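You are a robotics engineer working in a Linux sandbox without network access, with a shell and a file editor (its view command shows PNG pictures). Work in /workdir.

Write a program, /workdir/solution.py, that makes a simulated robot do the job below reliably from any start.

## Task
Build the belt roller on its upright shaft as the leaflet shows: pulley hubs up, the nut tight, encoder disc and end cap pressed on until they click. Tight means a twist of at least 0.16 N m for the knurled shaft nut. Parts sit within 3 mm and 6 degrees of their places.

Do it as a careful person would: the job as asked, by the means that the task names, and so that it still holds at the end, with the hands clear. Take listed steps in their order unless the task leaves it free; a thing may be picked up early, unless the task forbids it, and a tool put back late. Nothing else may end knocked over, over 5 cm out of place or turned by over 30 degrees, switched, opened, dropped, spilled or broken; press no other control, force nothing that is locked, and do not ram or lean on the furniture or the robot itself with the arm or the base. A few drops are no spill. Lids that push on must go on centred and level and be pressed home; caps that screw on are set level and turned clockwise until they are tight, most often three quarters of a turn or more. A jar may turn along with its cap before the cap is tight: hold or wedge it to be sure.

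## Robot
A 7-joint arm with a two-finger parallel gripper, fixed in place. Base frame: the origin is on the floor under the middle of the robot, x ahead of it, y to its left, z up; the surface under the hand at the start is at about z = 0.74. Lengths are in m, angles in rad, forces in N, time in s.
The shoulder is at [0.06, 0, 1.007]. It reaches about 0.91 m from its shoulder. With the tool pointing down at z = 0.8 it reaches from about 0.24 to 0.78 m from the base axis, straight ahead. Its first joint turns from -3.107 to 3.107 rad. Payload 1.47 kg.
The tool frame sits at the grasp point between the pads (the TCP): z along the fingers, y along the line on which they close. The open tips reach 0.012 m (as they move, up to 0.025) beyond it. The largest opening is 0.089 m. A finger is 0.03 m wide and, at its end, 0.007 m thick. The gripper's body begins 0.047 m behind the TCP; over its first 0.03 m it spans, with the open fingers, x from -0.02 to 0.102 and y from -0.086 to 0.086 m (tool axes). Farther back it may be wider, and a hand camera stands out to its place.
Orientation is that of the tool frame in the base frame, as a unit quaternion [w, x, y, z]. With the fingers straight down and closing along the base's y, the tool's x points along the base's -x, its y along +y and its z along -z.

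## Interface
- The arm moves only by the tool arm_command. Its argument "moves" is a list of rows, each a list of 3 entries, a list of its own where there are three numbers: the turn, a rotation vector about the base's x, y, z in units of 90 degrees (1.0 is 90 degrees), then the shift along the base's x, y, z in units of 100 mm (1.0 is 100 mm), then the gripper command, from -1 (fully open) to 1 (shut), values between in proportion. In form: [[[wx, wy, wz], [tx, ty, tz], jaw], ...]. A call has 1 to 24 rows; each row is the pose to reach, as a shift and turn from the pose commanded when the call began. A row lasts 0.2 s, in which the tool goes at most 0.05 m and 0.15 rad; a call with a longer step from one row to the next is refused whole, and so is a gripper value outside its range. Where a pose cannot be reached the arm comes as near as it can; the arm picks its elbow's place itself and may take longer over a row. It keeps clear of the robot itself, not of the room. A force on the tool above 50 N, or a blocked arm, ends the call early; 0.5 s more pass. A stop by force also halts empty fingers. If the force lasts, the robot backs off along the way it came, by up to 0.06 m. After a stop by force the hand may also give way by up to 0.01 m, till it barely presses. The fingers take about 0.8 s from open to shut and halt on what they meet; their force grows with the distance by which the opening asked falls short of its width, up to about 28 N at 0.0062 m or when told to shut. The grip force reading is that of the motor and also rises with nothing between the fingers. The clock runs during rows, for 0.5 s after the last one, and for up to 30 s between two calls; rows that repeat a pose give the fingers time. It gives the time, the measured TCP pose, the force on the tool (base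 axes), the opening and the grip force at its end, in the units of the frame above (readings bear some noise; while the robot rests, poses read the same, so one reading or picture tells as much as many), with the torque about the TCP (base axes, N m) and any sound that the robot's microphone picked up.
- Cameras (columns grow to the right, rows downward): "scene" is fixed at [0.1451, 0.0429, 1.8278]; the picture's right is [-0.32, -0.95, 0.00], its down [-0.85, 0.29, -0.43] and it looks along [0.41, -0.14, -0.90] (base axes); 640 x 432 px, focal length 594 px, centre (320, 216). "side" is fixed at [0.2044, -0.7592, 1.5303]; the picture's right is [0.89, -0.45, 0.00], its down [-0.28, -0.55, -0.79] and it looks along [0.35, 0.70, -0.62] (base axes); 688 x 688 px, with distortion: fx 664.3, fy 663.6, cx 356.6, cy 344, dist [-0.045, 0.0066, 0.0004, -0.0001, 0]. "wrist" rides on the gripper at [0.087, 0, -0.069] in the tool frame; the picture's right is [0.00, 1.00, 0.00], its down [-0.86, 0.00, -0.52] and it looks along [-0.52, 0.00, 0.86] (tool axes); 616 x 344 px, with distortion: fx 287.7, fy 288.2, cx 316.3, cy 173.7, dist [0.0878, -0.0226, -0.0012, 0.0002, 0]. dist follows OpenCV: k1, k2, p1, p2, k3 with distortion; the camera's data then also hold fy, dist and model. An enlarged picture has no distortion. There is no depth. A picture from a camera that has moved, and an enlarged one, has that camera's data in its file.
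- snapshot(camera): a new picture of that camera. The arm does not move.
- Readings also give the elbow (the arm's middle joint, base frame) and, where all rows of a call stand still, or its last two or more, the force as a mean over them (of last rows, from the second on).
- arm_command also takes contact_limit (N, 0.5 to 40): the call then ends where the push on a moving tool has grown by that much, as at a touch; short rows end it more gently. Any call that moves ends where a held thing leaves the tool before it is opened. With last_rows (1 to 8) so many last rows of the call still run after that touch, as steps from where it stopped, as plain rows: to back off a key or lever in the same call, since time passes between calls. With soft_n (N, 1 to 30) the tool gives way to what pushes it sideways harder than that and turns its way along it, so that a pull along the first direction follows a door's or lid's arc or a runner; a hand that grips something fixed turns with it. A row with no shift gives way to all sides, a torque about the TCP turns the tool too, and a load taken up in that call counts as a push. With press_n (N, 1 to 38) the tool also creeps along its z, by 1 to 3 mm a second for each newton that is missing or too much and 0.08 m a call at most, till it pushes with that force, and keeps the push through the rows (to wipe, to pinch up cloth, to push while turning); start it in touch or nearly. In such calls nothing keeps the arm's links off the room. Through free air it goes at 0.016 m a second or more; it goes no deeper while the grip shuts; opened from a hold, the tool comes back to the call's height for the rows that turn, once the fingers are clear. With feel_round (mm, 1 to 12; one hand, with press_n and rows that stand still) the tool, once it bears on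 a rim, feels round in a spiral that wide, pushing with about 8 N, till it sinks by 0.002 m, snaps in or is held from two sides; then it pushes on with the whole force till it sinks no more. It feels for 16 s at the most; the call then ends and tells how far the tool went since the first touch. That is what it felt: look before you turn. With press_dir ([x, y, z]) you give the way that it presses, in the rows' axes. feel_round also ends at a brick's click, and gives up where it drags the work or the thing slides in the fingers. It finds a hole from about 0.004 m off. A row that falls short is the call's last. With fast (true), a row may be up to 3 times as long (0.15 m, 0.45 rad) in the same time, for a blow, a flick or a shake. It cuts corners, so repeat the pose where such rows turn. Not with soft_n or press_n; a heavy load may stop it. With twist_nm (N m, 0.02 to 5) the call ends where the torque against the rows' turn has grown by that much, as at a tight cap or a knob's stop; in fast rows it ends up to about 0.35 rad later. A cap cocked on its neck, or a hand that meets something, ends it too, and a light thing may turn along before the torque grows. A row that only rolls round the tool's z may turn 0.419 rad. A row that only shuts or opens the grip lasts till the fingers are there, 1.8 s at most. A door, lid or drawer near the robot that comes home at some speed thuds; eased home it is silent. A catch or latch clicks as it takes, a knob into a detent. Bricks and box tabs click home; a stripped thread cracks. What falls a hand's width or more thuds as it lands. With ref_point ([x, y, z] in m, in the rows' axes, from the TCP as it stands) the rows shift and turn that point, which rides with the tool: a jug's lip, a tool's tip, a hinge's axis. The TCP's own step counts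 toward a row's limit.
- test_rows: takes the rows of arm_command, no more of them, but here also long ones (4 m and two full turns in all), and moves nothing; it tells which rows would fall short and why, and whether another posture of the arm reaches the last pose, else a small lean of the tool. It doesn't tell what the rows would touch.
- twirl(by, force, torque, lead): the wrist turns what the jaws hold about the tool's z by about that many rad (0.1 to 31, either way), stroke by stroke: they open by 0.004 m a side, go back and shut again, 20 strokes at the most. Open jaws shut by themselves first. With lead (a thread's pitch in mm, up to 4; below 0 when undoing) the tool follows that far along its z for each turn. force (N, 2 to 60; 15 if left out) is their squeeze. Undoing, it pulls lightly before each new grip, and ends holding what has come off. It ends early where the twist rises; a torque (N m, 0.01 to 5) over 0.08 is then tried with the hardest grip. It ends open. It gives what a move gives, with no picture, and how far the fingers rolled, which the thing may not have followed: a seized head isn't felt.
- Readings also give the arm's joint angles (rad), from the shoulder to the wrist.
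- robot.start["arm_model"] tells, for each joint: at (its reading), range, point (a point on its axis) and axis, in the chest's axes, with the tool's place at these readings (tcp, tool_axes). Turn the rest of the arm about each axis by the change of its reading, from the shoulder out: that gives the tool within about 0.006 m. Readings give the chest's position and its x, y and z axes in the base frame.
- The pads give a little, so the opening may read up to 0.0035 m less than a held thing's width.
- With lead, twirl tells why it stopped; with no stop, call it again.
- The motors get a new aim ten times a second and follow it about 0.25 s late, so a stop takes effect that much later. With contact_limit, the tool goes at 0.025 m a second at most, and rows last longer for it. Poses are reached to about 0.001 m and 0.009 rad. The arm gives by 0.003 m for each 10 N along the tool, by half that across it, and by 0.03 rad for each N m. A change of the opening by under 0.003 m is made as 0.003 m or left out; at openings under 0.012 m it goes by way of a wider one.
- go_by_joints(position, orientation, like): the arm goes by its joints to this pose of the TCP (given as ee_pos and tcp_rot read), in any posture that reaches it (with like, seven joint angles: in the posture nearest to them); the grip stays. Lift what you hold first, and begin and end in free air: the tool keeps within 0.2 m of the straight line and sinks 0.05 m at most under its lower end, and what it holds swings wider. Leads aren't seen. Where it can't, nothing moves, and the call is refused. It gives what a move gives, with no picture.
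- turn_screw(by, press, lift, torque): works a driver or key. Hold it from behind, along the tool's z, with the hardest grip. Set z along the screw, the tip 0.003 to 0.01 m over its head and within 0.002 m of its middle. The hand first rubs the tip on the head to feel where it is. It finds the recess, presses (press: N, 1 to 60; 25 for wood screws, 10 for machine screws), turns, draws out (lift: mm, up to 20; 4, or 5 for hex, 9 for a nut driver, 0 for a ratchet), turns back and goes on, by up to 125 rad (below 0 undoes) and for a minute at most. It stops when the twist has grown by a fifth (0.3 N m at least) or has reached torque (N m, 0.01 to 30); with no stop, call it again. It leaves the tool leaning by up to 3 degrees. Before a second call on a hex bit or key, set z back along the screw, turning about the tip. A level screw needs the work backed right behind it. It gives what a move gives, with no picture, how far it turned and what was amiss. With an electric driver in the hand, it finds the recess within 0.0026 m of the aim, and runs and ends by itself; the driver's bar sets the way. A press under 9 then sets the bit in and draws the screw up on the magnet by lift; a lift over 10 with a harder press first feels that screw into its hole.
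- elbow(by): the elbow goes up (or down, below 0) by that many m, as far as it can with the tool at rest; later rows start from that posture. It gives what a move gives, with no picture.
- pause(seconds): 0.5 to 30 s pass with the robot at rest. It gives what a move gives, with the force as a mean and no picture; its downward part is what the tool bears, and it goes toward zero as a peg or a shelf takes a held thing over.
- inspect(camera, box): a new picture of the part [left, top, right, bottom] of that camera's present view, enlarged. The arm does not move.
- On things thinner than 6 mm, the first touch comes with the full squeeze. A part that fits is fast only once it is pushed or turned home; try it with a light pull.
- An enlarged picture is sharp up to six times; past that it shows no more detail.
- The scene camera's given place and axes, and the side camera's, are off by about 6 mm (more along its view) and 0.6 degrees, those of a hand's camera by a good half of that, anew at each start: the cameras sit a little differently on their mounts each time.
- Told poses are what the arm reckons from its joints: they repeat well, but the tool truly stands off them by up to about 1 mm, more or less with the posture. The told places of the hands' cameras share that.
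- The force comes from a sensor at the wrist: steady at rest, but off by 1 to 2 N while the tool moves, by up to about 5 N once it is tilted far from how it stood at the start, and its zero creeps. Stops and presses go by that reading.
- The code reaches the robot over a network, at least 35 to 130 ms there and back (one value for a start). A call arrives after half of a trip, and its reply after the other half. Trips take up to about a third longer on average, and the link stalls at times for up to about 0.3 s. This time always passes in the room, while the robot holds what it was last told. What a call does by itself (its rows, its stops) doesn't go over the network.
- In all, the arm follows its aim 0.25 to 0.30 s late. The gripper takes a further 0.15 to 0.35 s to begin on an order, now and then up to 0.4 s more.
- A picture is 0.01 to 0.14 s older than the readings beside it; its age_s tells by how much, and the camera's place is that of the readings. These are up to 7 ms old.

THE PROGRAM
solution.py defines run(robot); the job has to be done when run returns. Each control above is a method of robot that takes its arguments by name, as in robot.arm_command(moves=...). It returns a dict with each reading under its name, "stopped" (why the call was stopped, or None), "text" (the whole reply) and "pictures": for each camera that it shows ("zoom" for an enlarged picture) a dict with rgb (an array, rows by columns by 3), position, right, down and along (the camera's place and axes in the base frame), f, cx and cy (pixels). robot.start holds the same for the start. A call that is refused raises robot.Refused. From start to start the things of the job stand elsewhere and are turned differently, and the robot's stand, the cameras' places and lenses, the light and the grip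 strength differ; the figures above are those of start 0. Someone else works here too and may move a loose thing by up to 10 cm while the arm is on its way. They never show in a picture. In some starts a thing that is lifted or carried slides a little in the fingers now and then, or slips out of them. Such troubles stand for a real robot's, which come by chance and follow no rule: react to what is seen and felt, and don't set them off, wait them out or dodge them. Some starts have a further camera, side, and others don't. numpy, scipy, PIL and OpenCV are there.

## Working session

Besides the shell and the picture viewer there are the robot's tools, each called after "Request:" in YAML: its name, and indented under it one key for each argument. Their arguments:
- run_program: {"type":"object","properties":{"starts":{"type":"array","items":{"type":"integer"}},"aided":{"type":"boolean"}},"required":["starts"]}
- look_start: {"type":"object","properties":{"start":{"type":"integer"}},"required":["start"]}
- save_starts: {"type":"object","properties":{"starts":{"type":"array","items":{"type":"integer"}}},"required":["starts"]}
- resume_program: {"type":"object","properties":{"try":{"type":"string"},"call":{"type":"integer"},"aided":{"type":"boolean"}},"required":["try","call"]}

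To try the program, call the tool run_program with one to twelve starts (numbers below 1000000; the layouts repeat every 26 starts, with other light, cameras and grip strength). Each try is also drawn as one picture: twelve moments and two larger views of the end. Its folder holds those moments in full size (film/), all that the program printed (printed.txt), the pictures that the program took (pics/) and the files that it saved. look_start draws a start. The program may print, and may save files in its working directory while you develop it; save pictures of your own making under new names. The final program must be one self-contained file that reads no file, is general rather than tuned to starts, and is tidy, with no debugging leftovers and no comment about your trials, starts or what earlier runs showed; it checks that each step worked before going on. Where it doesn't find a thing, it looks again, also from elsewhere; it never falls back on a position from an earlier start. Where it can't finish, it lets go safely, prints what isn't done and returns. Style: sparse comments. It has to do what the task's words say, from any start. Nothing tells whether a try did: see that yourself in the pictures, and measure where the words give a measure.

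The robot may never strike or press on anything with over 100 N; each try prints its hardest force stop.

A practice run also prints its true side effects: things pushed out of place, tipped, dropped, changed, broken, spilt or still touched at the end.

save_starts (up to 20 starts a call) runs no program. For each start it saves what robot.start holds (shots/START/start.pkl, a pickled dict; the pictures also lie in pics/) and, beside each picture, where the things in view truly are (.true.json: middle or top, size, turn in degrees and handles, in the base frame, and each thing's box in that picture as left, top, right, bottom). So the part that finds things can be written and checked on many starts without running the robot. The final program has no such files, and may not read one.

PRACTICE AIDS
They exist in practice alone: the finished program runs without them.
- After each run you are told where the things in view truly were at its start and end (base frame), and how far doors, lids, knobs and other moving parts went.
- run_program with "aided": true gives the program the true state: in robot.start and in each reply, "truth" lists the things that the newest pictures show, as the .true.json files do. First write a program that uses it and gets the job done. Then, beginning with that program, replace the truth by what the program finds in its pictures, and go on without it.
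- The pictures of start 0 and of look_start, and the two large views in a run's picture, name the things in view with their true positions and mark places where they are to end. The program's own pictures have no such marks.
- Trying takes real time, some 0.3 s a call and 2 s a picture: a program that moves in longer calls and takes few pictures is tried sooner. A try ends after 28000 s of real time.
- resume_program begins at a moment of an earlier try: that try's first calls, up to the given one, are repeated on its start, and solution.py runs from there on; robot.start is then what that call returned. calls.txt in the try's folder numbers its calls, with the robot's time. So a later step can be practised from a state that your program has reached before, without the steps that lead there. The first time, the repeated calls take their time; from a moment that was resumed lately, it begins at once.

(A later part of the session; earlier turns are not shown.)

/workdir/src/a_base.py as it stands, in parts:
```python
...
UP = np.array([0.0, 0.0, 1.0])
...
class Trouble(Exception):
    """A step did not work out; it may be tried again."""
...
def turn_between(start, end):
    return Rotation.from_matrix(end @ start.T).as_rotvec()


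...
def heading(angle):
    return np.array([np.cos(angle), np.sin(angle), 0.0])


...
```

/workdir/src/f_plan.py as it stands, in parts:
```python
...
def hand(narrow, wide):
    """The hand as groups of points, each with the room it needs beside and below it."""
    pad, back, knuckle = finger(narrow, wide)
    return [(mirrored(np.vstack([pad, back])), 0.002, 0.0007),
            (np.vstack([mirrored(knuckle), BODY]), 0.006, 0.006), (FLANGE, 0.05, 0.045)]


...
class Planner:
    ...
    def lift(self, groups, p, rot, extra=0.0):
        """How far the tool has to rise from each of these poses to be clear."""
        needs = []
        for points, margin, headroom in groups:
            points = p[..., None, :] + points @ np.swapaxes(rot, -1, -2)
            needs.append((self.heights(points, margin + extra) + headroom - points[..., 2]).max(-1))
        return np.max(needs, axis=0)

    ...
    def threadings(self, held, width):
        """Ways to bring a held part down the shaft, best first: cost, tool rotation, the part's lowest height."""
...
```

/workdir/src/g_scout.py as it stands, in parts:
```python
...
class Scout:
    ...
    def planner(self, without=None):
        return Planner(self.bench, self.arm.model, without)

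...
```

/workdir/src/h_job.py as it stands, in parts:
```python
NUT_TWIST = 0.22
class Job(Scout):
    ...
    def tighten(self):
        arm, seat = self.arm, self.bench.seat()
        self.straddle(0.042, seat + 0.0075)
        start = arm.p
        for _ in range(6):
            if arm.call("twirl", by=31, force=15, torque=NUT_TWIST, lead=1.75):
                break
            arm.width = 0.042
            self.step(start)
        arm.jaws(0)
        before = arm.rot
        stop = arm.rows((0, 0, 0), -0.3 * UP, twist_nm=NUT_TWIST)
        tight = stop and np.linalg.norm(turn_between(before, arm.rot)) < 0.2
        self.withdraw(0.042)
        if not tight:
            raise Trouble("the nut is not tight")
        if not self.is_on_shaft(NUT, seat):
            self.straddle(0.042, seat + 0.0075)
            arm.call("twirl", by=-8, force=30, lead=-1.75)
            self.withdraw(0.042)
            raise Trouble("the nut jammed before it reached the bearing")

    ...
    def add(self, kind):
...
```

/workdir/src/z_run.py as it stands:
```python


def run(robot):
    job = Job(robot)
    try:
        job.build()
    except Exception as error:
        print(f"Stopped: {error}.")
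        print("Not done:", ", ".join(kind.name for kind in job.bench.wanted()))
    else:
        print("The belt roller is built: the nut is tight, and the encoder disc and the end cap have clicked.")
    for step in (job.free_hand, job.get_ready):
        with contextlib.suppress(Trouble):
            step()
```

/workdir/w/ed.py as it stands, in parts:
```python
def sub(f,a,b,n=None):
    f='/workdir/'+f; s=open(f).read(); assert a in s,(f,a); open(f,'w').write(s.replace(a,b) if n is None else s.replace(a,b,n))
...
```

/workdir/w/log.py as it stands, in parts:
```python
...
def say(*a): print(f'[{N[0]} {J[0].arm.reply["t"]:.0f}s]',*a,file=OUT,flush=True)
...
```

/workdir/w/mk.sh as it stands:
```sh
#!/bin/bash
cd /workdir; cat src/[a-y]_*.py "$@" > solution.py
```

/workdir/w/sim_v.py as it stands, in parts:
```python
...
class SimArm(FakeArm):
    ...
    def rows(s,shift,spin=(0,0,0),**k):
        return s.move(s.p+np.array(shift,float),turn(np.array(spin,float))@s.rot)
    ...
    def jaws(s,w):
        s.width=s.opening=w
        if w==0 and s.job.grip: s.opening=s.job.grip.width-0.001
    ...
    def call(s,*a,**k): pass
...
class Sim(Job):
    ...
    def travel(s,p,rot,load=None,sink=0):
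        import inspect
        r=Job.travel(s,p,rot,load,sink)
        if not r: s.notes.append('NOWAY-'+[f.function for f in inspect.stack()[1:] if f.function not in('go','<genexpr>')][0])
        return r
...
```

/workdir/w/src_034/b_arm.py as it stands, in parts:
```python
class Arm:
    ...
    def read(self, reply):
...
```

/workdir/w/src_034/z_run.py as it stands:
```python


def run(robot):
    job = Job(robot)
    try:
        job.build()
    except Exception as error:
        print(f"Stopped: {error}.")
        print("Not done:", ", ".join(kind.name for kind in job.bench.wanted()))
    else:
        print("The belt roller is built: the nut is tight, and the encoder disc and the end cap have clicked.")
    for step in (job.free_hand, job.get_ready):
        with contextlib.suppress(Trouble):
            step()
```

Request:
run_program:
  starts: [152,150,154,155,165,167]

```text
start 152: the program ran to its end; ended at 1209 s after 732 calls; force stops 0; side effects: none; picture: runs/044_start152/film.png
truly, at the start (base frame, m): ball bearing middle [0.755, 0.113, 0.744], turned 147.0 degrees; short spacer middle [0.716, 0.068, 0.745], turned 5.0 degrees; belt pulley middle [0.422, 0.12, 0.748], turned 49.0 degrees; belt pulley middle [0.581, 0.247, 0.756], turned -117.0 degrees; belt pulley middle [0.484, 0.22, 0.748], turned -164.0 degrees; long spacer middle [0.487, -0.073, 0.751], turned -17.0 degrees; belt pulley middle [0.657, 0.154, 0.754], turned -161.0 degrees; belt pulley middle [0.792, 0.376, 0.748], turned 54.0 degrees; belt pulley middle [0.558, 0.096, 0.748], turned -80.0 degrees; short spacer middle [0.593, -0.154, 0.753], turned -44.0 degrees; ball bearing middle [0.524, -0.007, 0.744], turned 75.0 degrees; knurled shaft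 nut middle [0.558, -0.283, 0.746], turned -138.0 degrees; encoder disc middle [0.455, 0.004, 0.746], turned 59.0 degrees; shaft end cap middle [0.729, -0.016, 0.747], turned -94.0 degrees
truly, at the end (base frame, m): ball bearing middle [0.635, 0.045, 0.923], turned 76.0 degrees; short spacer middle [0.635, 0.045, 0.914], turned -6.0 degrees; belt pulley middle [0.635, 0.045, 0.869], turned 38.0 degrees; belt pulley middle [0.635, 0.045, 0.885], turned -142.0 degrees; belt pulley middle [0.635, 0.045, 0.831], turned 171.0 degrees; long spacer middle [0.635, 0.045, 0.85], turned 2.0 degrees; belt pulley middle [0.635, 0.045, 0.901], turned -140.0 degrees; belt pulley middle [0.635, 0.045, 0.816], turned -3.0 degrees; belt pulley middle [0.635, 0.045, 0.8], turned 173.0 degrees; short spacer middle [0.635, 0.045, 0.787], turned -47.0 degrees; ball bearing middle [0.635, 0.045, 0.778], turned -21.0 degrees; knurled shaft nut middle [0.635, 0.045, 0.935], turned -94.0 degrees; encoder disc middle [0.635, 0.045, 0.949], turned 63.0 degrees; shaft end cap middle [0.635, 0.045, 0.963], turned -119.0 degrees; spacer board middle [0.661, -0.142, 0.747], turned -89.0 degrees
Trying again: the fingers did not shut on the pulley as planned
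The belt roller is built: the nut is tight, and the encoder disc and the end cap have clicked.

start 150: the program ran to its end; ended at 1154 s after 711 calls; force stops 0; side effects: none; picture: runs/044_start150/film.png
truly, at the start (base frame, m): ball bearing middle [0.487, -0.097, 0.744], turned -145.0 degrees; short spacer middle [0.521, 0.013, 0.745], turned -6.0 degrees; belt pulley middle [0.498, 0.283, 0.748], turned -9.0 degrees; belt pulley middle [0.582, 0.178, 0.756], turned 156.0 degrees; belt pulley middle [0.783, 0.089, 0.748], turned 134.0 degrees; long spacer middle [0.667, -0.137, 0.759], turned -22.0 degrees; belt pulley middle [0.583, 0.112, 0.756], turned -24.0 degrees; belt pulley middle [0.642, 0.176, 0.756], turned -53.0 degrees; belt pulley middle [0.823, 0.27, 0.748], turned -64.0 degrees; short spacer middle [0.549, -0.343, 0.745], turned 81.0 degrees; ball bearing middle [0.74, -0.08, 0.744], turned 149.0 degrees; knurled shaft nut middle [0.484, -0.164, 0.746], turned 32.0 degrees; encoder disc middle [0.583, 0.003, 0.746], turned -76.0 degrees; shaft end cap middle [0.663, -0.397, 0.747], turned -81.0 degrees
truly, at the end (base frame, m): ball bearing middle [0.685, -0.005, 0.778], turned -138.0 degrees; short spacer middle [0.685, -0.005, 0.914], turned -6.0 degrees; belt pulley middle [0.685, -0.005, 0.885], turned -46.0 degrees; belt pulley middle [0.685, -0.005, 0.816], turned 39.0 degrees; belt pulley middle [0.685, -0.005, 0.8], turned 109.0 degrees; long spacer middle [0.685, -0.005, 0.85], turned -15.0 degrees; belt pulley middle [0.685, -0.005, 0.869], turned -45.0 degrees; belt pulley middle [0.685, -0.006, 0.831], turned -81.0 degrees; belt pulley middle [0.685, -0.005, 0.901], turned -106.0 degrees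; short spacer middle [0.685, -0.005, 0.787], turned 97.0 degrees; ball bearing middle [0.685, -0.005, 0.923], turned 149.0 degrees; knurled shaft nut middle [0.685, -0.005, 0.935], turned 51.0 degrees; encoder disc middle [0.685, -0.005, 0.949], turned -105.0 degrees; shaft end cap middle [0.685, -0.005, 0.963], turned -35.0 degrees; pulley board middle [0.636, 0.196, 0.747], turned -91.0 degrees
Trying again: the fingers did not shut on the pulley as planned
The belt roller is built: the nut is tight, and the encoder disc and the end cap have clicked.

start 154: the program ran to its end; ended at 1124 s after 668 calls; force stops 0; side effects: none; picture: runs/044_start154/film.png
truly, at the start (base frame, m): ball bearing middle [0.652, 0.022, 0.744], turned -40.0 degrees; short spacer middle [0.586, 0.018, 0.745], turned -3.0 degrees; belt pulley middle [0.783, 0.211, 0.748], turned 126.0 degrees; belt pulley middle [0.789, 0.053, 0.748], turned 154.0 degrees; belt pulley middle [0.464, -0.059, 0.748], turned 169.0 degrees; long spacer middle [0.515, -0.291, 0.751], turned 14.0 degrees; belt pulley middle [0.589, 0.311, 0.748], turned -133.0 degrees; belt pulley middle [0.476, 0.072, 0.748], turned 87.0 degrees; belt pulley middle [0.525, -0.04, 0.748], turned 40.0 degrees; short spacer middle [0.728, -0.025, 0.745], turned 84.0 degrees; ball bearing middle [0.535, -0.446, 0.744], turned -38.0 degrees; knurled shaft nut middle [0.554, -0.137, 0.746], turned -115.0 degrees; encoder disc middle [0.484, -0.15, 0.746], turned 159.0 degrees; shaft end cap middle [0.7, -0.447, 0.747], turned 6.0 degrees
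truly, at the end (base frame, m): ball bearing middle [0.635, -0.055, 0.923], turned -16.0 degrees; short spacer middle [0.635, -0.055, 0.787], turned -18.0 degrees; belt pulley middle [0.635, -0.055, 0.816], turned 5.0 degrees; belt pulley middle [0.635, -0.055, 0.901], turned 134.0 degrees; belt pulley middle [0.635, -0.055, 0.885], turned -178.0 degrees; long spacer middle [0.635, -0.055, 0.85], turned 50.0 degrees; belt pulley middle [0.635, -0.055, 0.831], turned 174.0 degrees; belt pulley middle [0.635, -0.055, 0.869], turned 74.0 degrees; belt pulley middle [0.635, -0.055, 0.8], turned 12.0 degrees; short spacer middle [0.635, -0.055, 0.914], turned 78.0 degrees; ball bearing middle [0.635, -0.055, 0.778], turned -26.0 degrees; knurled shaft nut middle [0.635, -0.055, 0.935], turned -106.0 degrees; encoder disc middle [0.635, -0.055, 0.949], turned 164.0 degrees; shaft end cap middle [0.635, -0.055, 0.963], turned -15.0 degrees; pulley board middle [0.645, 0.16, 0.747], turned -90.0 degrees
The belt roller is built: the nut is tight, and the encoder disc and the end cap have clicked.

start 155: the program ran to its end; ended at 1377 s after 789 calls; force stops 0; side effects: none; picture: runs/044_start155/film.png
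truly, at the start (base frame, m): ball bearing middle [0.474, 0.034, 0.744], turned -13.0 degrees; short spacer middle [0.683, -0.072, 0.75], turned 142.0 degrees; belt pulley middle [0.561, -0.041, 0.748], turned 76.0 degrees; belt pulley middle [0.78, -0.021, 0.748], turned -80.0 degrees; belt pulley middle [0.416, -0.148, 0.748], turned -97.0 degrees; long spacer middle [0.493, -0.125, 0.751], turned -5.0 degrees; belt pulley middle [0.689, 0.258, 0.748], turned 3.0 degrees; belt pulley middle [0.505, 0.196, 0.748], turned 143.0 degrees; belt pulley middle [0.618, 0.015, 0.756], turned -9.0 degrees; short spacer middle [0.607, -0.399, 0.753], turned 138.0 degrees; ball bearing middle [0.732, -0.204, 0.744], turned 164.0 degrees; knurled shaft nut middle [0.595, -0.212, 0.746], turned -102.0 degrees; encoder disc middle [0.723, -0.129, 0.746], turned 50.0 degrees; shaft end cap middle [0.478, -0.226, 0.747], turned -2.0 degrees
truly, at the end (base frame, m): ball bearing middle [0.635, -0.105, 0.923], turned -24.0 degrees; short spacer middle [0.635, -0.105, 0.914], turned 110.0 degrees; belt pulley middle [0.635, -0.105, 0.816], turned 50.0 degrees; belt pulley middle [0.635, -0.105, 0.885], turned -84.0 degrees; belt pulley middle [0.635, -0.105, 0.901], turned -117.0 degrees; long spacer middle [0.635, -0.105, 0.85], turned 5.0 degrees; belt pulley middle [0.635, -0.105, 0.869], turned -31.0 degrees; belt pulley middle [0.635, -0.105, 0.8], turned -141.0 degrees; belt pulley middle [0.635, -0.105, 0.831], turned -32.0 degrees; short spacer middle [0.635, -0.105, 0.787], turned 55.0 degrees; ball bearing middle [0.635, -0.105, 0.778], turned 47.0 degrees; knurled shaft nut middle [0.635, -0.105, 0.935], turned -94.0 degrees; encoder disc middle [0.635, -0.105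, 0.949], turned 99.0 degrees; shaft end cap middle [0.635, -0.105, 0.963], turned 18.0 degrees; pulley board middle [0.645, 0.11, 0.747], turned -90.0 degrees
Trying again: stopped in row 7: the held thing left the tool; the commanded pose is now the measured one
Trying again: stopped in row 14: the held thing left the tool; the commanded pose is now the measured one
Trying again: stopped in row 2: the held thing left the tool; the commanded pose is now the measured one
The belt roller is built: the nut is tight, and the encoder disc and the end cap have clicked.

start 165: the program ran to its end; ended at 1103 s after 661 calls; force stops 0; side effects: none; picture: runs/044_start165/film.png
truly, at the start (base frame, m): ball bearing middle [0.605, -0.183, 0.744], turned 49.0 degrees; short spacer middle [0.578, -0.038, 0.745], turned -24.0 degrees; belt pulley middle [0.844, 0.058, 0.748], turned 151.0 degrees; belt pulley middle [0.437, 0.091, 0.748], turned 35.0 degrees; belt pulley middle [0.576, -0.088, 0.748], turned 4.0 degrees; long spacer middle [0.523, -0.176, 0.751], turned -78.0 degrees; belt pulley middle [0.61, 0.134, 0.753], turned -74.0 degrees; belt pulley middle [0.503, -0.102, 0.748], turned -38.0 degrees; belt pulley middle [0.805, 0.172, 0.748], turned 75.0 degrees; short spacer middle [0.652, -0.335, 0.753], turned -21.0 degrees; ball bearing middle [0.493, -0.237, 0.744], turned 144.0 degrees; knurled shaft nut middle [0.768, -0.133, 0.746], turned -120.0 degrees; encoder disc middle [0.779, 0.009, 0.746], turned -154.0 degrees; shaft end cap middle [0.551, 0.117, 0.747], turned 171.0 degrees
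truly, at the end (base frame, m): ball bearing middle [0.685, -0.055, 0.778], turned 27.0 degrees; short spacer middle [0.685, -0.055, 0.914], turned -44.0 degrees; belt pulley middle [0.685, -0.055, 0.816], turned 117.0 degrees; belt pulley middle [0.685, -0.056, 0.831], turned 2.0 degrees; belt pulley middle [0.685, -0.055, 0.885], turned 6.0 degrees; long spacer middle [0.685, -0.055, 0.85], turned -74.0 degrees; belt pulley middle [0.685, -0.055, 0.901], turned -49.0 degrees; belt pulley middle [0.685, -0.055, 0.869], turned -16.0 degrees; belt pulley middle [0.685, -0.056, 0.8], turned -31.0 degrees; short spacer middle [0.685, -0.056, 0.787], turned -110.0 degrees; ball bearing middle [0.685, -0.055, 0.923], turned 168.0 degrees; knurled shaft nut middle [0.685, -0.055, 0.935], turned -120.0 degrees; encoder disc middle [0.685, -0.055, 0.949], turned -142.0 degrees; shaft end cap middle [0.685, -0.055, 0.963], turned 152.0 degrees
Trying again: the nut is not tight
The belt roller is built: the nut is tight, and the encoder disc and the end cap have clicked.

start 167: the program ran to its end; ended at 1079 s after 655 calls; force stops 0; side effects: none; picture: runs/044_start167/film.png
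truly, at the start (base frame, m): ball bearing middle [0.578, -0.179, 0.752], turned 27.0 degrees; short spacer middle [0.702, -0.084, 0.753], turned 162.0 degrees; belt pulley middle [0.408, 0.105, 0.748], turned 78.0 degrees; belt pulley middle [0.546, 0.023, 0.748], turned -159.0 degrees; belt pulley middle [0.8, 0.306, 0.748], turned -34.0 degrees; long spacer middle [0.55, -0.231, 0.751], turned -97.0 degrees; belt pulley middle [0.459, 0.239, 0.748], turned 5.0 degrees; belt pulley middle [0.853, 0.153, 0.748], turned 17.0 degrees; belt pulley middle [0.685, 0.049, 0.754], turned 77.0 degrees; short spacer middle [0.728, -0.022, 0.745], turned -131.0 degrees; ball bearing middle [0.716, 0.106, 0.744], turned 130.0 degrees; knurled shaft nut middle [0.504, -0.215, 0.746], turned 131.0 degrees; encoder disc middle [0.493, 0.419, 0.746], turned 22.0 degrees; shaft end cap middle [0.537, 0.131, 0.747], turned -15.0 degrees
truly, at the end (base frame, m): ball bearing middle [0.635, 0.045, 0.778], turned 31.0 degrees; short spacer middle [0.635, 0.045, 0.914], turned 137.0 degrees; belt pulley middle [0.635, 0.045, 0.869], turned 70.0 degrees; belt pulley middle [0.635, 0.045, 0.885], turned -137.0 degrees; belt pulley middle [0.635, 0.045, 0.8], turned -92.0 degrees; long spacer middle [0.635, 0.045, 0.85], turned -99.0 degrees; belt pulley middle [0.635, 0.045, 0.831], turned -13.0 degrees; belt pulley middle [0.635, 0.045, 0.816], turned 107.0 degrees; belt pulley middle [0.635, 0.045, 0.901], turned 64.0 degrees; short spacer middle [0.635, 0.045, 0.787], turned 131.0 degrees; ball bearing middle [0.635, 0.045, 0.923], turned 133.0 degrees; knurled shaft nut middle [0.635, 0.045, 0.935], turned 172.0 degrees; encoder disc middle [0.635, 0.045, 0.949], turned -17.0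 degrees; shaft end cap middle [0.635, 0.045, 0.963], turned -25.0 degrees; spacer board middle [0.652, -0.165, 0.747], turned -97.0 degrees
The belt roller is built: the nut is tight, and the encoder disc and the end cap have clicked.
```

```bash
cd /workdir; N=30 python w/tr.py 44 | cut -c1-230
```

```text
== 044_start150 layout 20
   177 TROUBLE in pick the fingers did not shut on the pulley as planned
   243 parts 12 of 12 []
   {'ready': 7, 'touch': 3, 'study': 0.45, 'sight': 0.32, 'hand': 0.24, 'plain': 25, 'twirls': 3, 'nutz': 0.9595, 'tight': 1, 'encoder': 30.0, 'end cap': 22.0, 'end': '711 1154s cpu 125'}
== 044_start152 layout 22
   91 parts 14 of 14 [('pulley', [0.657, 0.154, 0.754], 0.35, 24), ('short spacer', [0.593, -0.155, 0.753], 0.36, 0)]
   187 TROUBLE in pick the fingers did not shut on the pulley as planned
   253 study pulley [0.6574 0.1542 0.7543] moved [0.1 0. 0.1] score 0.44 tilt 24
   253 parts 12 of 12 [('encoder disc', [0.456, 0.004, 0.746], 0.36, 0)]
   484 study pulley [0.6572 0.1542 0.7543] moved [-0.1 -0. -0. ] score 0.40 tilt 24
   559 on shaft short spacer -2.1
   721 on shaft end cap -2.3
   {'ready': 8, 'touch': 8, 'study': 0.4, 'sight': 0.34, 'hand': 0.25, 'plain': 35, 'twirls': 3, 'nutz': 0.959, 'tight': 1, 'encoder': 30.0, 'end cap': 22.0, 'end': '732 1208s cpu 129'}
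== 044_start154 layout 24
   {'ready': 8, 'touch': 7, 'study': 0.45, 'sight': 0.35, 'hand': 0.23, 'plain': 34, 'twirls': 3, 'nutz': 0.9581, 'tight': 1, 'encoder': 30.0, 'end cap': 30.0, 'end': '668 1124s cpu 84'}
== 044_start155 layout 25
   92 parts 14 of 14 [('short spacer', [0.68, -0.072, 0.749], 0.43, 39)]
   312 on shaft long spacer 1.8
   364 pulley {} [ 0.5724 -0.1406 1.0123] [61. 35.5] F [ 0. -0.1 -0.3] open 0.0 row 7: the held thing left the tool; the commanded pose is heard: thud
   364 TROUBLE in travel row 7: the held thing left the tool; the commanded pose is now the measured one
   399 study pulley [ 0.5808 -0.1169 0.7485] moved [ 0.9 -0.1 1.3] score 0.62 tilt 172
   406 parts 7 of 7 [('short spacer', [0.681, -0.071, 0.749], 0.43, 40), ('pulley', [0.581, -0.117, 0.749], 0.62, 172)]
   450 study pulley [ 0.5808 -0.117 0.7485] moved [-0. -0.1 0. ] score 0.62 tilt 172
   461 pulley {} [ 0.5321 -0.1278 0.8137] [89.5 14.3] F [ 0.9 0.6 -1.1] open 0.0 row 14: the held thing left the tool; the commanded pose is
   461 TROUBLE in travel row 14: the held thing left the tool; the commanded pose is now the measured one
   496 study pulley [ 0.5202 -0.1107 0.7472] moved [-0. -0.5 0. ] score 0.66 tilt 180
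   496 parts 6 of 6 [('short spacer', [0.68, -0.071, 0.749], 0.46, 40), ('pulley', [0.52, -0.111, 0.747], 0.66, 180)]
   501 study pulley [ 0.5202 -0.1107 0.7472] moved [ 0. -0. 0.] score 0.67 tilt 180
   511 pulley {} [ 0.5281 -0.1173 0.8157] [113.2 4.4] F [ 0.7 -0.1 -0.6] open 0.0 row 2: the held thing left the tool; the commanded pose is
   511 TROUBLE in travel row 2: the held thing left the tool; the commanded pose is now the measured one
   547 parts 6 of 6 [('short spacer', [0.68, -0.071, 0.749], 0.44, 40)]
   591 study short spacer [ 0.6805 -0.0716 0.7489] moved [ 0.2 -0.3 0.1] score 0.47 tilt 41
   {'ready': 8, 'touch': 3, 'study': 0.43, 'sight': 0.34, 'hand': 0.3, 'plain': 23, 'twirls': 3, 'nutz': 0.9589, 'tight': 1, 'encoder': 30.0, 'end cap': 22.0, 'end': '789 1377s cpu 185'}
== 044_start165 layout 9
   91 parts 14 of 14 []
   402 study pulley [0.6095 0.1346 0.7525] moved [-0.1 0.2 0.1] score 0.48 tilt 19
   558 TROUBLE in tighten the nut is not tight
   650 on shaft end cap -1.9
   {'ready': 8, 'touch': 3, 'study': 0.46, 'sight': 0.36, 'hand': 0.26, 'plain': 30, 'twirls': 4, 'nutz': 0.9585, 'tight': 1, 'encoder': 22.0, 'end cap': 22.0, 'end': '661 1103s cpu 90'}
== 044_start167 layout 11
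   97 study long spacer [ 0.5504 -0.2311 0.7507] moved [ 0.3 0.7 -0.7] score 0.44 tilt 91
   97 parts 14 of 14 [('long spacer', [0.55, -0.231, 0.751], 0.44, 91)]
   292 study long spacer [ 0.5504 -0.2314 0.7507] moved [ 0. -0.3 0. ] score 0.45 tilt 91
   409 study pulley [0.6868 0.0489 0.7541] moved [ 0.1 0.1 -0.2] score 0.54 tilt 24
   443 on shaft pulley -1.8
   561 on shaft nut 1.8
   {'ready': 5, 'touch': 4, 'study': 0.44, 'sight': 0.36, 'hand': 0.27, 'plain': 29, 'twirls': 3, 'nutz': 0.9584, 'tight': 1, 'encoder': 22.0, 'end cap': 22.0, 'end': '655 1078s cpu 87'}
```

```bash
cd /workdir; grep -nE "^\[(16[0-9]|17[0-9]|24[0-9]|25[0-9]) " runs/044_start150/trace.txt | cut -c1-220; echo; grep -E "^\[(17[0-9]|18[0-9]) " runs/044_start152/trace.txt | cut -c1-220; echo; grep -E "^\[(35[0-9]|36[0-9]|45[0-9]|46[0-9]|50[0-9]|51[0-9]|54[0-9]|55[0-9]|56[0-9]) " runs/044_start155/trace.txt | cut -c1-220
```

```text
41:[163 242s]   sight 0.35 [0.8 0.2 0. ]
42:[163 242s]   on shaft short spacer -1.1
43:[169 252s] study pulley [0.8237 0.2703 0.748 ] moved [-0.4 -0.1  0. ] score 0.61 tilt 0
44:[173 259s]   sight 0.52 [-0.3 -0.1  0. ]
45:[174 260s]   settled [ 0.4 -0.3 -0.6]
46:[177 264s] TROUBLE in pick the fingers did not shut on the pulley as planned
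53:[243 367s] study pulley [0.5829 0.1786 0.756 ] moved [-0.  -0.4  0. ] score 0.55 tilt 0
54:[243 367s] parts 12 of 12 []
55:[248 375s] study pulley [0.7833 0.0891 0.748 ] moved [-0.2  0.2  0. ] score 0.60 tilt 0
56:[252 380s]   sight 0.57 [-0.4 -0.1  0. ]
57:[256 384s]   settled [-0.4 -0.2 -0.1]

[170 258s]   sight 0.35 [0.3 0.5 0. ]
[170 258s]   on shaft short spacer -1.7
[176 267s] study pulley [0.793  0.3768 0.7482] moved [0.1 0.3 0. ] score 0.59 tilt 0
[180 272s]   sight 0.46 [-0.4 -0.2  0. ]
[184 276s]   settled [0.3 0.2 0.5]
[187 281s] TROUBLE in pick the fingers did not shut on the pulley as planned

[352 544s] study pulley [ 0.4135 -0.1475  0.7472] moved [-0.1 -0.7  0. ] score 0.65 tilt 0
[356 549s]   sight 0.47 [-0.1 -0.   0. ]
[358 551s]   settled [ 0.   0.4 -0.5]
[362 556s]   in hand 0.30 [ 0.2 -0.  27.1] 0.1 planned [ 0.   0.  27.5] 0.0 w 0.021 open 0.0208 direct True cost 1.4 q [-0.1  0.  -0.3  2.6  0.   0.6  0.1]
[364 560s]     arm_command {} [ 0.5724 -0.1406  1.0123] [61.  35.5] F [ 0.  -0.1 -0.3] open 0.0 stopped in row 7: the held thing left the tool; the commanded pose is  heard: thud
[364 562s] TROUBLE in travel stopped in row 7: the held thing left the tool; the commanded pose is now the measured one
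[364 562s] TROUBLE in hover stopped in row 7: the held thing left the tool; the commanded pose is now the measured one
[364 562s] TROUBLE in hover stopped in row 7: the held thing left the tool; the commanded pose is now the measured one
[364 562s] TROUBLE in thread stopped in row 7: the held thing left the tool; the commanded pose is now the measured one
[367 566s] ready [ 0.  -0.6 -0.   2.3 -0.   1.1  0. ]
[450 704s] study pulley [ 0.5808 -0.117   0.7485] moved [-0.  -0.1  0. ] score 0.62 tilt 172
[454 711s]   sight 0.72 [0.5 0.4 0. ]
[455 712s]   settled [ 0.2  0.  -0.3]
[459 718s]   in hand 0.58 [-15.6   0.   25.4] -125.2 planned [-16.4   0.   25.4] -125.0 w 0.034 open 0.034 direct False cost 17.4 q [-1.3  0.6  0.8  2.2  1.3  0.7 -2.6]
[461 719s]     arm_command {} [ 0.5321 -0.1278  0.8137] [89.5 14.3] F [ 0.9  0.6 -1.1] open 0.0 stopped in row 14: the held thing left the tool; the commanded pose is
[461 722s] TROUBLE in travel stopped in row 14: the held thing left the tool; the commanded pose is now the measured one
[461 722s] TROUBLE in set_down stopped in row 14: the held thing left the tool; the commanded pose is now the measured one
[464 728s] ready [ 0.  -0.6  0.   2.3  0.   1.1 -0. ]
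[501 794s] study pulley [ 0.5202 -0.1107  0.7472] moved [ 0. -0.  0.] score 0.67 tilt 180
[505 800s]   sight 0.51 [0.  0.9 0. ]
[506 802s]   settled [-0.   0.2 -0.4]
[510 808s]   in hand 0.40 [ 1.6 -0.1 24.6] 150.4 planned [ 1.7  0.  25. ] 150.0 w 0.034 open 0.0332 direct False cost 15.3 q [-0.6  0.6  0.3  1.7  0.1  1.3  0.4]
[511 808s]     arm_command {} [ 0.5281 -0.1173  0.8157] [113.2   4.4] F [ 0.7 -0.1 -0.6] open 0.0 stopped in row 2: the held thing left the tool; the commanded pose is 
[511 809s] TROUBLE in travel stopped in row 2: the held thing left the tool; the commanded pose is now the measured one
[511 809s] TROUBLE in set_down stopped in row 2: the held thing left the tool; the commanded pose is now the measured one
[515 816s] ready [ 0.  -0.6  0.   2.3 -0.   1.1  0. ]
[547 874s] study pulley [ 0.561  -0.0886  0.7472] moved [0.6 0.1 0. ] score 0.64 tilt 0
[547 874s] parts 6 of 6 [('short spacer', [0.68, -0.071, 0.749], 0.44, 40)]
[553 881s] study pulley [ 0.561  -0.0888  0.7472] moved [-0.  -0.2  0. ] score 0.63 tilt 0
[557 887s]   sight 0.49 [0.1 0.5 0. ]
[558 889s]   settled [0.5 0.1 0.1]
[562 894s]   in hand 0.32 [ 1.2 -0.  28.3] 0.1 planned [ 1.5  0.  27.5] 0.0 w 0.021 open 0.0204 direct True cost 1.4 q [-0.5  0.4  0.4  2.1 -0.2  0.7  0.8]
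```

```bash
cd /workdir; grep -E "^\[(54[0-9]|55[0-9]|56[0-9]|57[0-9]) " runs/044_start165/trace.txt | cut -c1-260; grep -E "^ *(36[0-5]|45[5-9]|46[0-2]|50[6-9]|51[0-2])\b" runs/044_start155/calls.txt | cut -c1-200; ls runs/044_start155/pics | wc -l
```

```text
[544 770s]   sight 0.40 [0.  0.1 0. ]
[544 770s]   on shaft nut -0.4
[548 776s]   settled [0.5 0.1 0.1]
[550 779s]     twirl {'by': 31, 'force': 15, 'torque': 0.22, 'lead': 1.75} [ 0.6852 -0.054   0.9537] F [ 0.3 -0.2 -0. ] open 0.0447 
[552 846s]     twirl {'by': 31, 'force': 15, 'torque': 0.22, 'lead': 1.75} [ 0.6856 -0.0538  0.954 ] F [ 0.2 -0.1 -0.4] open 0.0447 
[554 910s]     twirl {'by': 31, 'force': 15, 'torque': 0.22, 'lead': 1.75} [ 0.6844 -0.0544  0.9589] F [ 0.1 -0.1 -0.1] open 0.0447 the twist at the wrist rose to the torque asked for
[556 938s]     arm_command {'twist_nm': 0.22} [ 0.6844 -0.0542  0.959 ] F [0.2 0.5 0.1] open 0.0287 M [0.01, 0.01, -0.21] stopped in row 3: the torque grew by the amount asked; the commanded p
[558 943s] TROUBLE in tighten the nut is not tight
[561 950s] ready [ 0.  -0.6  0.   2.3 -0.   1.1  0. ]
[564 954s]   settled [ 0.4 -0.1  0.1]
[566 957s]     twirl {'by': 31, 'force': 15, 'torque': 0.22, 'lead': 1.75} [ 0.6851 -0.0539  0.9585] F [ 0.6  0.1 -0.2] open 0.0444 the twist at the wrist rose to the torque asked for
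[568 971s]     arm_command {'twist_nm': 0.22} [ 0.6852 -0.0539  0.9585] F [0.5 0.7 0.1] open 0.0287 M [-0.04, 0.06, -0.27] stopped in row 2: the torque grew by the amount asked; the commanded p
[573 979s]   sight 0.38 [-0.  -0.1  0. ]
[573 979s]   on shaft nut 0.1
360 555.1 s arm_command
361 556.5 s arm_command
362 556.7 s inspect
363 559.8 s arm_command
364 561.9 s arm_command
365 564.1 s arm_command
455 712.0 s arm_command
456 714.3 s arm_command
457 716.3 s arm_command
458 717.8 s arm_command
459 717.9 s inspect
460 719.3 s arm_command
461 722.5 s arm_command
462 725.1 s arm_command
506 801.7 s arm_command
507 804.0 s arm_command
508 806.0 s arm_command
509 807.5 s arm_command
510 807.6 s inspect
511 809.3 s arm_command
512 810.5 s arm_command
358
```

```bash
cd /workdir; grep -c "arm_command.*left the tool" runs/0[234]*/trace.txt | grep -v ":0"; grep -B2 "arm_command.*left the tool" runs/0[23]*/trace.txt | cut -c1-230 | head -40; grep -h "study pulley" runs/044_start150/trace.txt | cut -c1-90|head -24
```

```text
runs/030_start131/trace.txt:3
runs/030_start135/trace.txt:2
runs/032_start139/trace.txt:2
runs/032_start142/trace.txt:1
runs/034_start146/trace.txt:3
runs/035_start152/trace.txt:1
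runs/035_start153/trace.txt:1
runs/044_start155/trace.txt:3
runs/030_start131/trace.txt-[231 360s]   settled [-0.   0.3  0.1]
runs/030_start131/trace.txt-[235 365s]   in hand 0.32 [ 0.5 -0.1 27.6] 0.0 planned [ 0.   0.  27.5] 0.0 w 0.021 open 0.0207 direct True cost 1.6 q [ 0.1  0.5 -0.4  1.9  0.2  0.8 -0.1]
runs/030_start131/trace.txt:[237 368s]     arm_command {} [ 0.623  -0.0897  0.9652] [60.7 34.9] F [-0.3 -0.2  0.5] open 0.0 stopped in row 5: the held thing left the tool; the commanded pose is  heard: thud
--
runs/030_start131/trace.txt-[348 531s]   settled [-0.3  0.3  0. ]
runs/030_start131/trace.txt-[352 536s]   in hand 0.34 [-0.2 -0.1 27.9] 0.4 planned [ 0.   0.  27.5] 0.0 w 0.021 open 0.0207 direct True cost 1.4 q [ 0.3  0.5  0.2  1.8 -0.1  0.8  0. ]
runs/030_start131/trace.txt:[353 536s]     arm_command {} [0.6186 0.0036 0.8048] [ 65.8 -58.5] F [-0.4 -0.1  0.1] open 0.0 stopped in row 7: the held thing left the tool; the commanded pose is 
--
runs/030_start131/trace.txt-[754 1124s]   settled [-0.1 -0.3 -0.7]
runs/030_start131/trace.txt-[758 1129s]   in hand 0.42 [-0.2 -0.1 23.5] 0.4 planned [ 0.   0.  23.7] 0.0 w 0.030 open 0.0296 direct True cost 0.1 q [-0.1  0.2 -0.   2.3  0.   0.6 -0.1]
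runs/030_start131/trace.txt:[760 1131s]     arm_command {} [ 0.6142 -0.055   0.9174] [70.   0.2] F [-0.6  0.2 -0.1] open 0.0 stopped in row 4: the held thing left the tool; the commanded pose is  heard: thud
--
runs/030_start135/trace.txt-[196 323s]   sight 0.59 [-0.4 -0.1  0. ]
runs/030_start135/trace.txt-[197 324s]   settled [0.1 0.5 0.2]
runs/030_start135/trace.txt:[200 328s]     arm_command {} [0.4345 0.2154 0.8143] [ 196.5 -119.4] F [-0.1  0.   1.2] open 0.0 stopped in row 4: the held thing left the tool; the commanded pose is 
--
runs/030_start135/trace.txt-[558 1018s]   settled [ 0.3 -0.1  0.3]
runs/030_start135/trace.txt-[562 1023s]   in hand 0.29 [-1.1  0.1 24.3] 0.7 planned [ 0.   0.  23.2] 0.0 w 0.016 open 0.0159 direct True cost 0.1 q [ 0.4  0.4  0.2  2.  -0.1  0.7  0.1]
runs/030_start135/trace.txt:[565 1027s]     arm_command {} [0.5755 0.1997 1.0083] [  60.7 -104.4] F [ 0.1 -1.7  0.4] open 0.0 stopped in row 7: the held thing left the tool; the commanded pose is  heard: thud
--
runs/032_start139/trace.txt-[300 570s]   settled [ 0.2 -0.3  0.4]
runs/032_start139/trace.txt-[304 574s]   in hand 0.33 [-16.7   0.1  27.7] 40.1 planned [-16.1   0.   27.3] 38.0 w 0.021 open 0.0207 direct True cost 2.7 q [-0.2  1.   0.5  1.4  0.1  0.3 -0.8]
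runs/032_start139/trace.txt:[307 580s]     arm_command {} [ 0.6803 -0.0559  1.0172] [ 1.1 -0.8] F [-0.4  0.7  0.1] open 0.0 stopped in row 6: the held thing left the tool; the commanded pose is  heard: thud
--
runs/032_start139/trace.txt-[566 1018s]   settled [-0.1 -0.3  0.2]
runs/032_start139/trace.txt-[570 1023s]   in hand 0.39 [14.1 -0.1 27.6] -10.4 planned [14.2  0.  27.4] -10.0 w 0.021 open 0.0204 direct True cost 1.7 q [ 0.8  0.4 -0.5  2.1  0.3  0.6  0. ]
runs/032_start139/trace.txt:[571 1023s]     arm_command {} [0.6409 0.0025 0.8069] [ 25.1 -56.8] F [-0.4  0.5 -0.1] open 0.0 stopped in row 5: the held thing left the tool; the commanded pose is 
--
runs/032_start142/trace.txt-[208 314s]   sight 0.55 [0.2 0.3 0. ]
runs/032_start142/trace.txt-[212 318s]   settled [-0.5  0.2 -0.3]
runs/032_start142/trace.txt:[215 322s]     arm_command {} [0.7697 0.1929 0.8135] [-137.2 -202.5] F [0.4 0.6 0.2] open 0.0 stopped in row 4: the held thing left the tool; the commanded pose is 
--
runs/034_start146/trace.txt-[460 708s]   settled [ 0.2 -0.   1.1]
runs/034_start146/trace.txt-[464 713s]   in hand 0.30 [-0.6 -0.  28.2] 0.5 planned [ 0.   0.  27.5] 0.0 w 0.021 open 0.0204 direct True cost 1.4 q [ 0.   0.   0.4  2.5 -0.   0.6 -0.1]
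runs/034_start146/trace.txt:[465 713s]     arm_command {} [0.5749 0.0294 0.8046] [ 60.6 -34.5] F [-0.1 -0.1  0. ] open 0.0 stopped in row 7: the held thing left the tool; the commanded pose is 
--
runs/034_start146/trace.txt-[790 1217s]   sight 0.56 [-0.4  0.   0. ]
runs/034_start146/trace.txt-[794 1221s]   settled [-0.7 -0.7 -0.5]
runs/034_start146/trace.txt:[797 1224s]     arm_command {} [0.5052 0.0124 0.8106] [136.3 -11.7] F [ 0.3 -0.3 -0.5] open 0.0 stopped in row 4: the held thing left the tool; the commanded pose is 
--
[169 252s] study pulley [0.8237 0.2703 0.748 ] moved [-0.4 -0.1  0. ] score 0.61 tilt 0
[213 330s] study pulley [0.4989 0.2836 0.748 ] moved [-0.1  0.1  0. ] score 0.61 tilt 0
[219 337s] study pulley [0.7835 0.0889 0.748 ] moved [-0.2 -0.   0. ] score 0.60 tilt 0
[225 344s] study pulley [0.6426 0.1764 0.756 ] moved [-0.3 -0.4  0. ] score 0.55 tilt 0
[231 350s] study pulley [0.5833 0.1128 0.756 ] moved [-0.2 -0.1  0. ] score 0.55 tilt 0
[237 359s] study pulley [0.8827 0.3072 0.748 ] moved [-0.3 -0.2  0. ] score 0.61 tilt 0
[243 367s] study pulley [0.5829 0.1786 0.756 ] moved [-0.  -0.4  0. ] score 0.55 tilt 0
[248 375s] study pulley [0.7833 0.0891 0.748 ] moved [-0.2  0.2  0. ] score 0.60 tilt 0
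[287 431s] study pulley [0.5828 0.1787 0.756 ] moved [-0.1  0.1  0. ] score 0.55 tilt 0
[327 490s] study pulley [0.6426 0.1765 0.756 ] moved [0.1 0.1 0. ] score 0.54 tilt 0
[403 589s] study pulley [0.5833 0.1125 0.756 ] moved [-0.  -0.3  0. ] score 0.55 tilt 0
[438 635s] study pulley [0.499  0.2836 0.748 ] moved [ 0.1 -0.   0. ] score 0.62 tilt 0
[471 681s] study pulley [0.8825 0.3072 0.748 ] moved [-0.2  0.1  0. ] score 0.61 tilt 0
```

```bash
cd /workdir; cat src/d_shapes.py | sed -n 1,128p | grep -n -A14 "^PULLEY\|^ORDER\|^class Kind" | head -70; ls runs/044_start155/pics | tail -400 | awk -F_ '{print $1}' | uniq | tr '\n' ' ' | cut -c1-900
```

```text
4:class Kind:
5-    """A kind of part, with its origin at half height. Bands are the walls that can be gripped: radius, from, to."""
6-    name: str
7-    colour: str
8-    radius: float
9-    height: float
10-    shape: Turned
11-    bands: np.ndarray
12-    two_faced: bool
13-
14-
15-def part_kind(name, colour, section, circles, bands, two_faced=False):
16-    radius, height = np.max(section, axis=0)
17-    if two_faced:
18-        circles = circles + [(r, height - z) for r, z in circles]
--
40:PULLEY = part_kind(
41-    "pulley", "plain",
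42-    [(7, 0), (16.6, 0), (17, 0.4), (17, 1.8), (14, 4), (14, 5), (17, 7.3), (17, 8.6), (16.6, 9), (10.5, 9),
43-     (10.5, 15.6), (10.1, 16), (7, 16), (6.3, 15.3), (6.3, 0.7)],
44-    [(6.3, 0.7), (7, 0), (16.6, 0), (17, 1.8), (17, 7.3), (16.6, 9), (10.5, 9), (10.5, 15.6), (10.1, 16), (7, 16),
45-     (6.3, 15.3)],
46-    [(17, 0.4, 8.6), (10.5, 9, 15.5)])
47-DISC = part_kind(
48-    "encoder disc", "dark",
49-    [(4.6, 0), (20, 0), (20, 3), (8, 3), (8, 11.6), (7.6, 12), (4.6, 12), (4, 11.3), (4, 0.7)],
50-    [(4, 0.7), (20, 0), (14.9, 3), (7.6, 12), (4, 11.3)] + [(8, 3), (4.6, 12)] * 2, [(20, 0, 3), (8, 3, 11.5)])
51-CAP = part_kind("end cap", "yellow", [(4, 0), (8, 0), (8, 12.3), (5, 15), (0, 15), (0, 12), (4, 12)],
52-                [(4, 0), (8, 0), (8, 12.3), (5, 15)], [(8, 0, 12.3)])
53-
54:ORDER = [BEARING, SHORT, PULLEY, PULLEY, PULLEY, LONG, PULLEY, PULLEY, PULLEY, SHORT, BEARING, NUT, DISC, CAP]
55-SHAFT_LENGTH = 0.2253
56-SHAFT_SEAT = 0.034
57-HANGS = {NUT: 0.0268, DISC: 0.021, CAP: 0.0083}
58-SHAFT_TIP = Turned([(0, -30), (6, -30), (6, -24.4), (5, -22.4), (4, -22.4), (4, -1.3), (3, 0), (0, 0)],
59-                   [(3, 0)] * 3 + [(4, -1.3), (5, -22.4)], 0)
60-
61-
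62-class Fixture:
63-    """A slab with studs (x, y, radius, top) and blocks (x, y, half x, half y, top) on it, in mm from the bench."""
64-
65-    def __init__(self, half, top, studs, blocks=(), label=None):
66-        self.half, self.top = np.array(half) * MM, top * MM
67-        self.label = label and corners(*np.array(label) * MM)
68-        self.solids = [(corners(0, 0, *self.half, self.top), 0.0)]
000 001 006 008 010 013 015 017 026 028 031 033 036 038 055 056 059 060 063 064 068 069 072 073 077 078 082 083 086 087 091 092 096 099 106 110 112 116 120 126 133 151 155 158 162 168 173 192 195 198 202 208 213 234 238 241 245 254 260 277 281 284 288 293 299 315 317 320 324 332 338 352 354 357 361 369 375 387 391 394 398 404 413 415 417 419 421 423 425 427 429 431 433 435 440 443 447 450 454 457 462 468 473 490 493 496 500 505 514 516 518 520 522 524 526 528 530 532 534 536 541 544 546 549 553 558 566 568 570 573 575 577 579 581 583 585 587 589 594 597 600 603 607 612 620 635 638 642 647 653 659 672 675 678 682 687 693 707 710 713 716 721 727 737 755 758 761 765 772 778 788 806 808 812 821 826 835 
```

```bash
cd /workdir; grep -h "twist_nm" runs/0[34]*/trace.txt | sed -E 's/.*(M \[[^]]*\]) (.{0,50}).*/\1 \2/' | sort | uniq -c | sort -k5 | head -50; grep -h "study pulley\|draw\|in hand.*w 0.034\|in hand.*w 0.021" runs/044_start150/trace.txt | tail -3 | cut -c1-200;  grep -h "study pulley" runs/044_start152/trace.txt | cut -c1-90
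```

```text
      1 M [-0.16, -0.02, -0.06] stopped in row 2: the torque grew by the amount as
      1 M [-0.12, -0.06, -0.09] stopped in row 2: the torque grew by the amount as
      1 M [0.01, 0.01, -0.21] stopped in row 3: the torque grew by the amount as
      1 M [-0.05, 0.02, -0.24] stopped in row 2: the torque grew by the amount as
      1 M [-0.03, -0.03, -0.24] stopped in row 3: the torque grew by the amount as
      1 M [-0.05, -0.04, -0.25] stopped in row 2: the torque grew by the amount as
      1 M [-0.01, -0.1, -0.26] stopped in row 2: the torque grew by the amount as
      1 M [-0.03, -0.01, -0.26] stopped in row 2: the torque grew by the amount as
      1 M [0.03, -0.17, -0.26] stopped in row 2: the torque grew by the amount as
      1 M [0.05, -0.05, -0.26] stopped in row 2: the torque grew by the amount as
      1 M [0.17, -0.08, -0.26] stopped in row 2: the torque grew by the amount as
      1 M [0.04, -0.02, -0.26] stopped in row 3: the torque grew by the amount as
      1 M [-0.04, 0.06, -0.27] stopped in row 2: the torque grew by the amount as
      1 M [-0.09, 0.01, -0.27] stopped in row 2: the torque grew by the amount as
      1 M [0.08, -0.05, -0.27] stopped in row 2: the torque grew by the amount as
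      1 M [-0.01, -0.05, -0.28] stopped in row 2: the torque grew by the amount as
      1 M [-0.01, 0.03, -0.28] stopped in row 2: the torque grew by the amount as
      1 M [-0.07, -0.05, -0.28] stopped in row 2: the torque grew by the amount as
      1 M [0.02, -0.05, -0.28] stopped in row 2: the torque grew by the amount as
      1 M [0.04, 0.03, -0.28] stopped in row 2: the torque grew by the amount as
      1 M [-0.02, -0.03, -0.29] stopped in row 2: the torque grew by the amount as
      1 M [-0.03, 0.02, -0.29] stopped in row 2: the torque grew by the amount as
      1 M [-0.06, -0.01, -0.29] stopped in row 2: the torque grew by the amount as
      1 M [-0.06, 0.06, -0.29] stopped in row 2: the torque grew by the amount as
      1 M [0.03, 0.01, -0.31] stopped in row 2: the torque grew by the amount as
      1 M [-0.04, 0.12, -0.3] stopped in row 2: the torque grew by the amount as
      1 M [-0.13, 0.16, -0.3] stopped in row 2: the torque grew by the amount as
      1 M [0.03, -0.01, -0.3] stopped in row 2: the torque grew by the amount as
[471 681s] study pulley [0.8825 0.3072 0.748 ] moved [-0.2  0.1  0. ] score 0.61 tilt 0
[483 698s]   in hand 0.41 [-16.    0.2  27. ] 52.9 planned [-16.9   0.   26.5] 53.0 w 0.021 open 0.0203 direct True cost 2.9 q [ 0.7  1.5 -0.8  0.7  0.4  0.3  0.6]
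[488 707s]   in hand 0.45 [-16.5   0.1  26.9] 53.0 planned [-16.9   0.   26.5] 53.0 w 0.021 open 0.0203 direct True cost 2.9 q [ 1.3  1.1 -1.6  1.8  0.4  0.8  1. ]
[176 267s] study pulley [0.793  0.3768 0.7482] moved [0.1 0.3 0. ] score 0.59 tilt 0
[222 349s] study pulley [0.4845 0.2206 0.7482] moved [-0.2 -0.2  0. ] score 0.60 tilt 0
[228 355s] study pulley [0.4224 0.1209 0.7482] moved [ 0.2 -0.1  0. ] score 0.62 tilt 0
[234 361s] study pulley [0.5588 0.0963 0.7482] moved [0.  0.1 0. ] score 0.61 tilt 0
[241 370s] study pulley [0.779  0.2837 0.7482] moved [-0.6  0.4  0. ] score 0.60 tilt 0
[247 377s] study pulley [0.5816 0.2471 0.7562] moved [-0.1  0.2  0. ] score 0.57 tilt 0
[253 383s] study pulley [0.6574 0.1542 0.7543] moved [0.1 0.  0.1] score 0.44 tilt 24
[260 394s] study pulley [0.5589 0.0962 0.7482] moved [ 0.1 -0.1  0. ] score 0.61 tilt 0
[299 456s] study pulley [0.7789 0.2839 0.7482] moved [-0.1  0.2  0. ] score 0.60 tilt 0
[341 516s] study pulley [0.4845 0.2207 0.7482] moved [-0.   0.1  0. ] score 0.60 tilt 0
[413 617s] study pulley [0.4221 0.1207 0.7482] moved [-0.3 -0.2  0. ] score 0.61 tilt 0
[449 666s] study pulley [0.5815 0.2473 0.7562] moved [-0.1  0.2  0. ] score 0.57 tilt 0
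[484 712s] study pulley [0.6572 0.1542 0.7543] moved [-0.1 -0.  -0. ] score 0.40 tilt 24
```

```bash
cd /workdir; grep -E -B4 -A3 "twist_nm.*(-0.06|-0.09)\] stopped" runs/0[34]*/trace.txt | cut -c1-250
```

```text
runs/030_start136/trace.txt-[568 862s]   settled [-0.1  0.  -0.9]
runs/030_start136/trace.txt-[570 865s]     twirl {'by': 31, 'force': 15, 'torque': 0.22, 'lead': 1.75} [ 0.635  -0.1053  0.9542] F [-0.3  0.3 -0.7] open 0.0445 
runs/030_start136/trace.txt-[572 931s]     twirl {'by': 31, 'force': 15, 'torque': 0.22, 'lead': 1.75} [ 0.6351 -0.105   0.9542] F [-0.4  0.6 -0.8] open 0.0447 
runs/030_start136/trace.txt-[574 993s]     twirl {'by': 31, 'force': 15, 'torque': 0.22, 'lead': 1.75} [ 0.6346 -0.1059  0.9579] F [-0.4  0.6 -0.7] open 0.0447 the twist at the wrist rose to the torque asked for
runs/030_start136/trace.txt:[576 1021s]     arm_command {'twist_nm': 0.22} [ 0.6346 -0.1057  0.9579] F [ 0.2  1.2 -0.5] open 0.0293 M [-0.16, -0.02, -0.06] stopped in row 2: the torque grew by the amount asked; the commanded p
runs/030_start136/trace.txt-[582 1032s]   sight 0.38 [-0.5 -0.8  0. ]
runs/030_start136/trace.txt-[582 1032s]   on shaft nut 2.4
runs/030_start136/trace.txt-[588 1039s] study encoder disc [0.7937 0.0059 0.7457] moved [-0.3  0.6  0. ] score 0.49 tilt 0
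--
runs/044_start154/trace.txt-[555 808s]   settled [ 0.5 -0.2  0.3]
runs/044_start154/trace.txt-[557 812s]     twirl {'by': 31, 'force': 15, 'torque': 0.22, 'lead': 1.75} [ 0.6351 -0.0553  0.9547] F [-0.3  0.3 -0.5] open 0.044 
runs/044_start154/trace.txt-[559 879s]     twirl {'by': 31, 'force': 15, 'torque': 0.22, 'lead': 1.75} [ 0.6345 -0.0555  0.9543] F [-0.3  0.4 -0.6] open 0.044 
runs/044_start154/trace.txt-[561 942s]     twirl {'by': 31, 'force': 15, 'torque': 0.22, 'lead': 1.75} [ 0.6344 -0.0555  0.9581] F [-0.5  0.7 -0.6] open 0.0444 the twist at the wrist rose to the torque asked for
runs/044_start154/trace.txt:[563 977s]     arm_command {'twist_nm': 0.22} [ 0.6344 -0.0554  0.9581] F [-0.5  0.8 -0.6] open 0.0292 M [-0.12, -0.06, -0.09] stopped in row 2: the torque grew by the amount asked; the commanded p
runs/044_start154/trace.txt-[569 985s]   sight 0.38 [-0.  -0.2  0. ]
runs/044_start154/trace.txt-[569 985s]   on shaft nut 0.4
runs/044_start154/trace.txt-[575 992s] study encoder disc [ 0.4839 -0.1497  0.7455] moved [ 0.6 -0.1  0. ] score 0.49 tilt 0
```

```bash
cd /workdir; cat > w/p43.py <<'E'
exec(open('w/ed.py').read())
sub('h_job','''        before = arm.rot
        stop = arm.rows((0, 0, 0), -0.3 * UP, twist_nm=NUT_TWIST)
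        tight = stop and np.linalg.norm(turn_between(before, arm.rot)) < 0.2
''','''        tight = "torque grew" in (arm.rows((0, 0, 0), -0.3 * UP, twist_nm=NUT_TWIST) or "")
''')
E
cat w/ed.py; cat > w/drop.py <<'E'


DROPPED=set(); RNG=np.random.default_rng()
_hover=Job.hover
def hover(s):
    n=len(s.bench.stack)
    if n not in DROPPED:
        DROPPED.add(n)
        held=s.held; a=RNG.uniform(0,2*np.pi)
        at=s.bench.tip+RNG.uniform(0.05,0.1)*heading(a); at[2]=RNG.uniform(0.85,1.0)
        for _,rot,low in itertools.islice(s.planner().threadings(held,s.grip.width),5):
            if s.planner().lift(hand(0.04,0.04),at-rot@held.p,rot,0.005)<0 and s.travel(at-rot@held.p,rot,held):
                s.arm.jaws(s.grip.width+0.004); s.held=None; s.arm.call('pause',seconds=1.5)
                say('DROP',held.kind.name,at); s.arm.sounds.clear()
                raise Trouble('dropped '+held.kind.name)
    return _hover(s)
Job.hover=hover
E
```

```text
def sub(f,a,b,n=None):
    f='/workdir/'+f; s=open(f).read(); assert a in s,(f,a); open(f,'w').write(s.replace(a,b) if n is None else s.replace(a,b,n))
def between(f,a,b,new):
    f='/workdir/'+f; s=open(f).read(); i=s.index(a); j=s.index(b,i) if b else len(s); open(f,'w').write(s[:i]+new+s[j:])
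```

```bash
cd /workdir; sed -i "s#sub('h_job'#sub('src/h_job.py'#" w/p43.py; python w/p43.py; w/mk.sh src/z_run.py w/log.py w/drop.py; python -c "import ast;ast.parse(open('solution.py').read())"; grep -n "torque grew" solution.py
```

```text
1505:        tight = "torque grew" in (arm.rows((0, 0, 0), -0.3 * UP, twist_nm=NUT_TWIST) or "")
```

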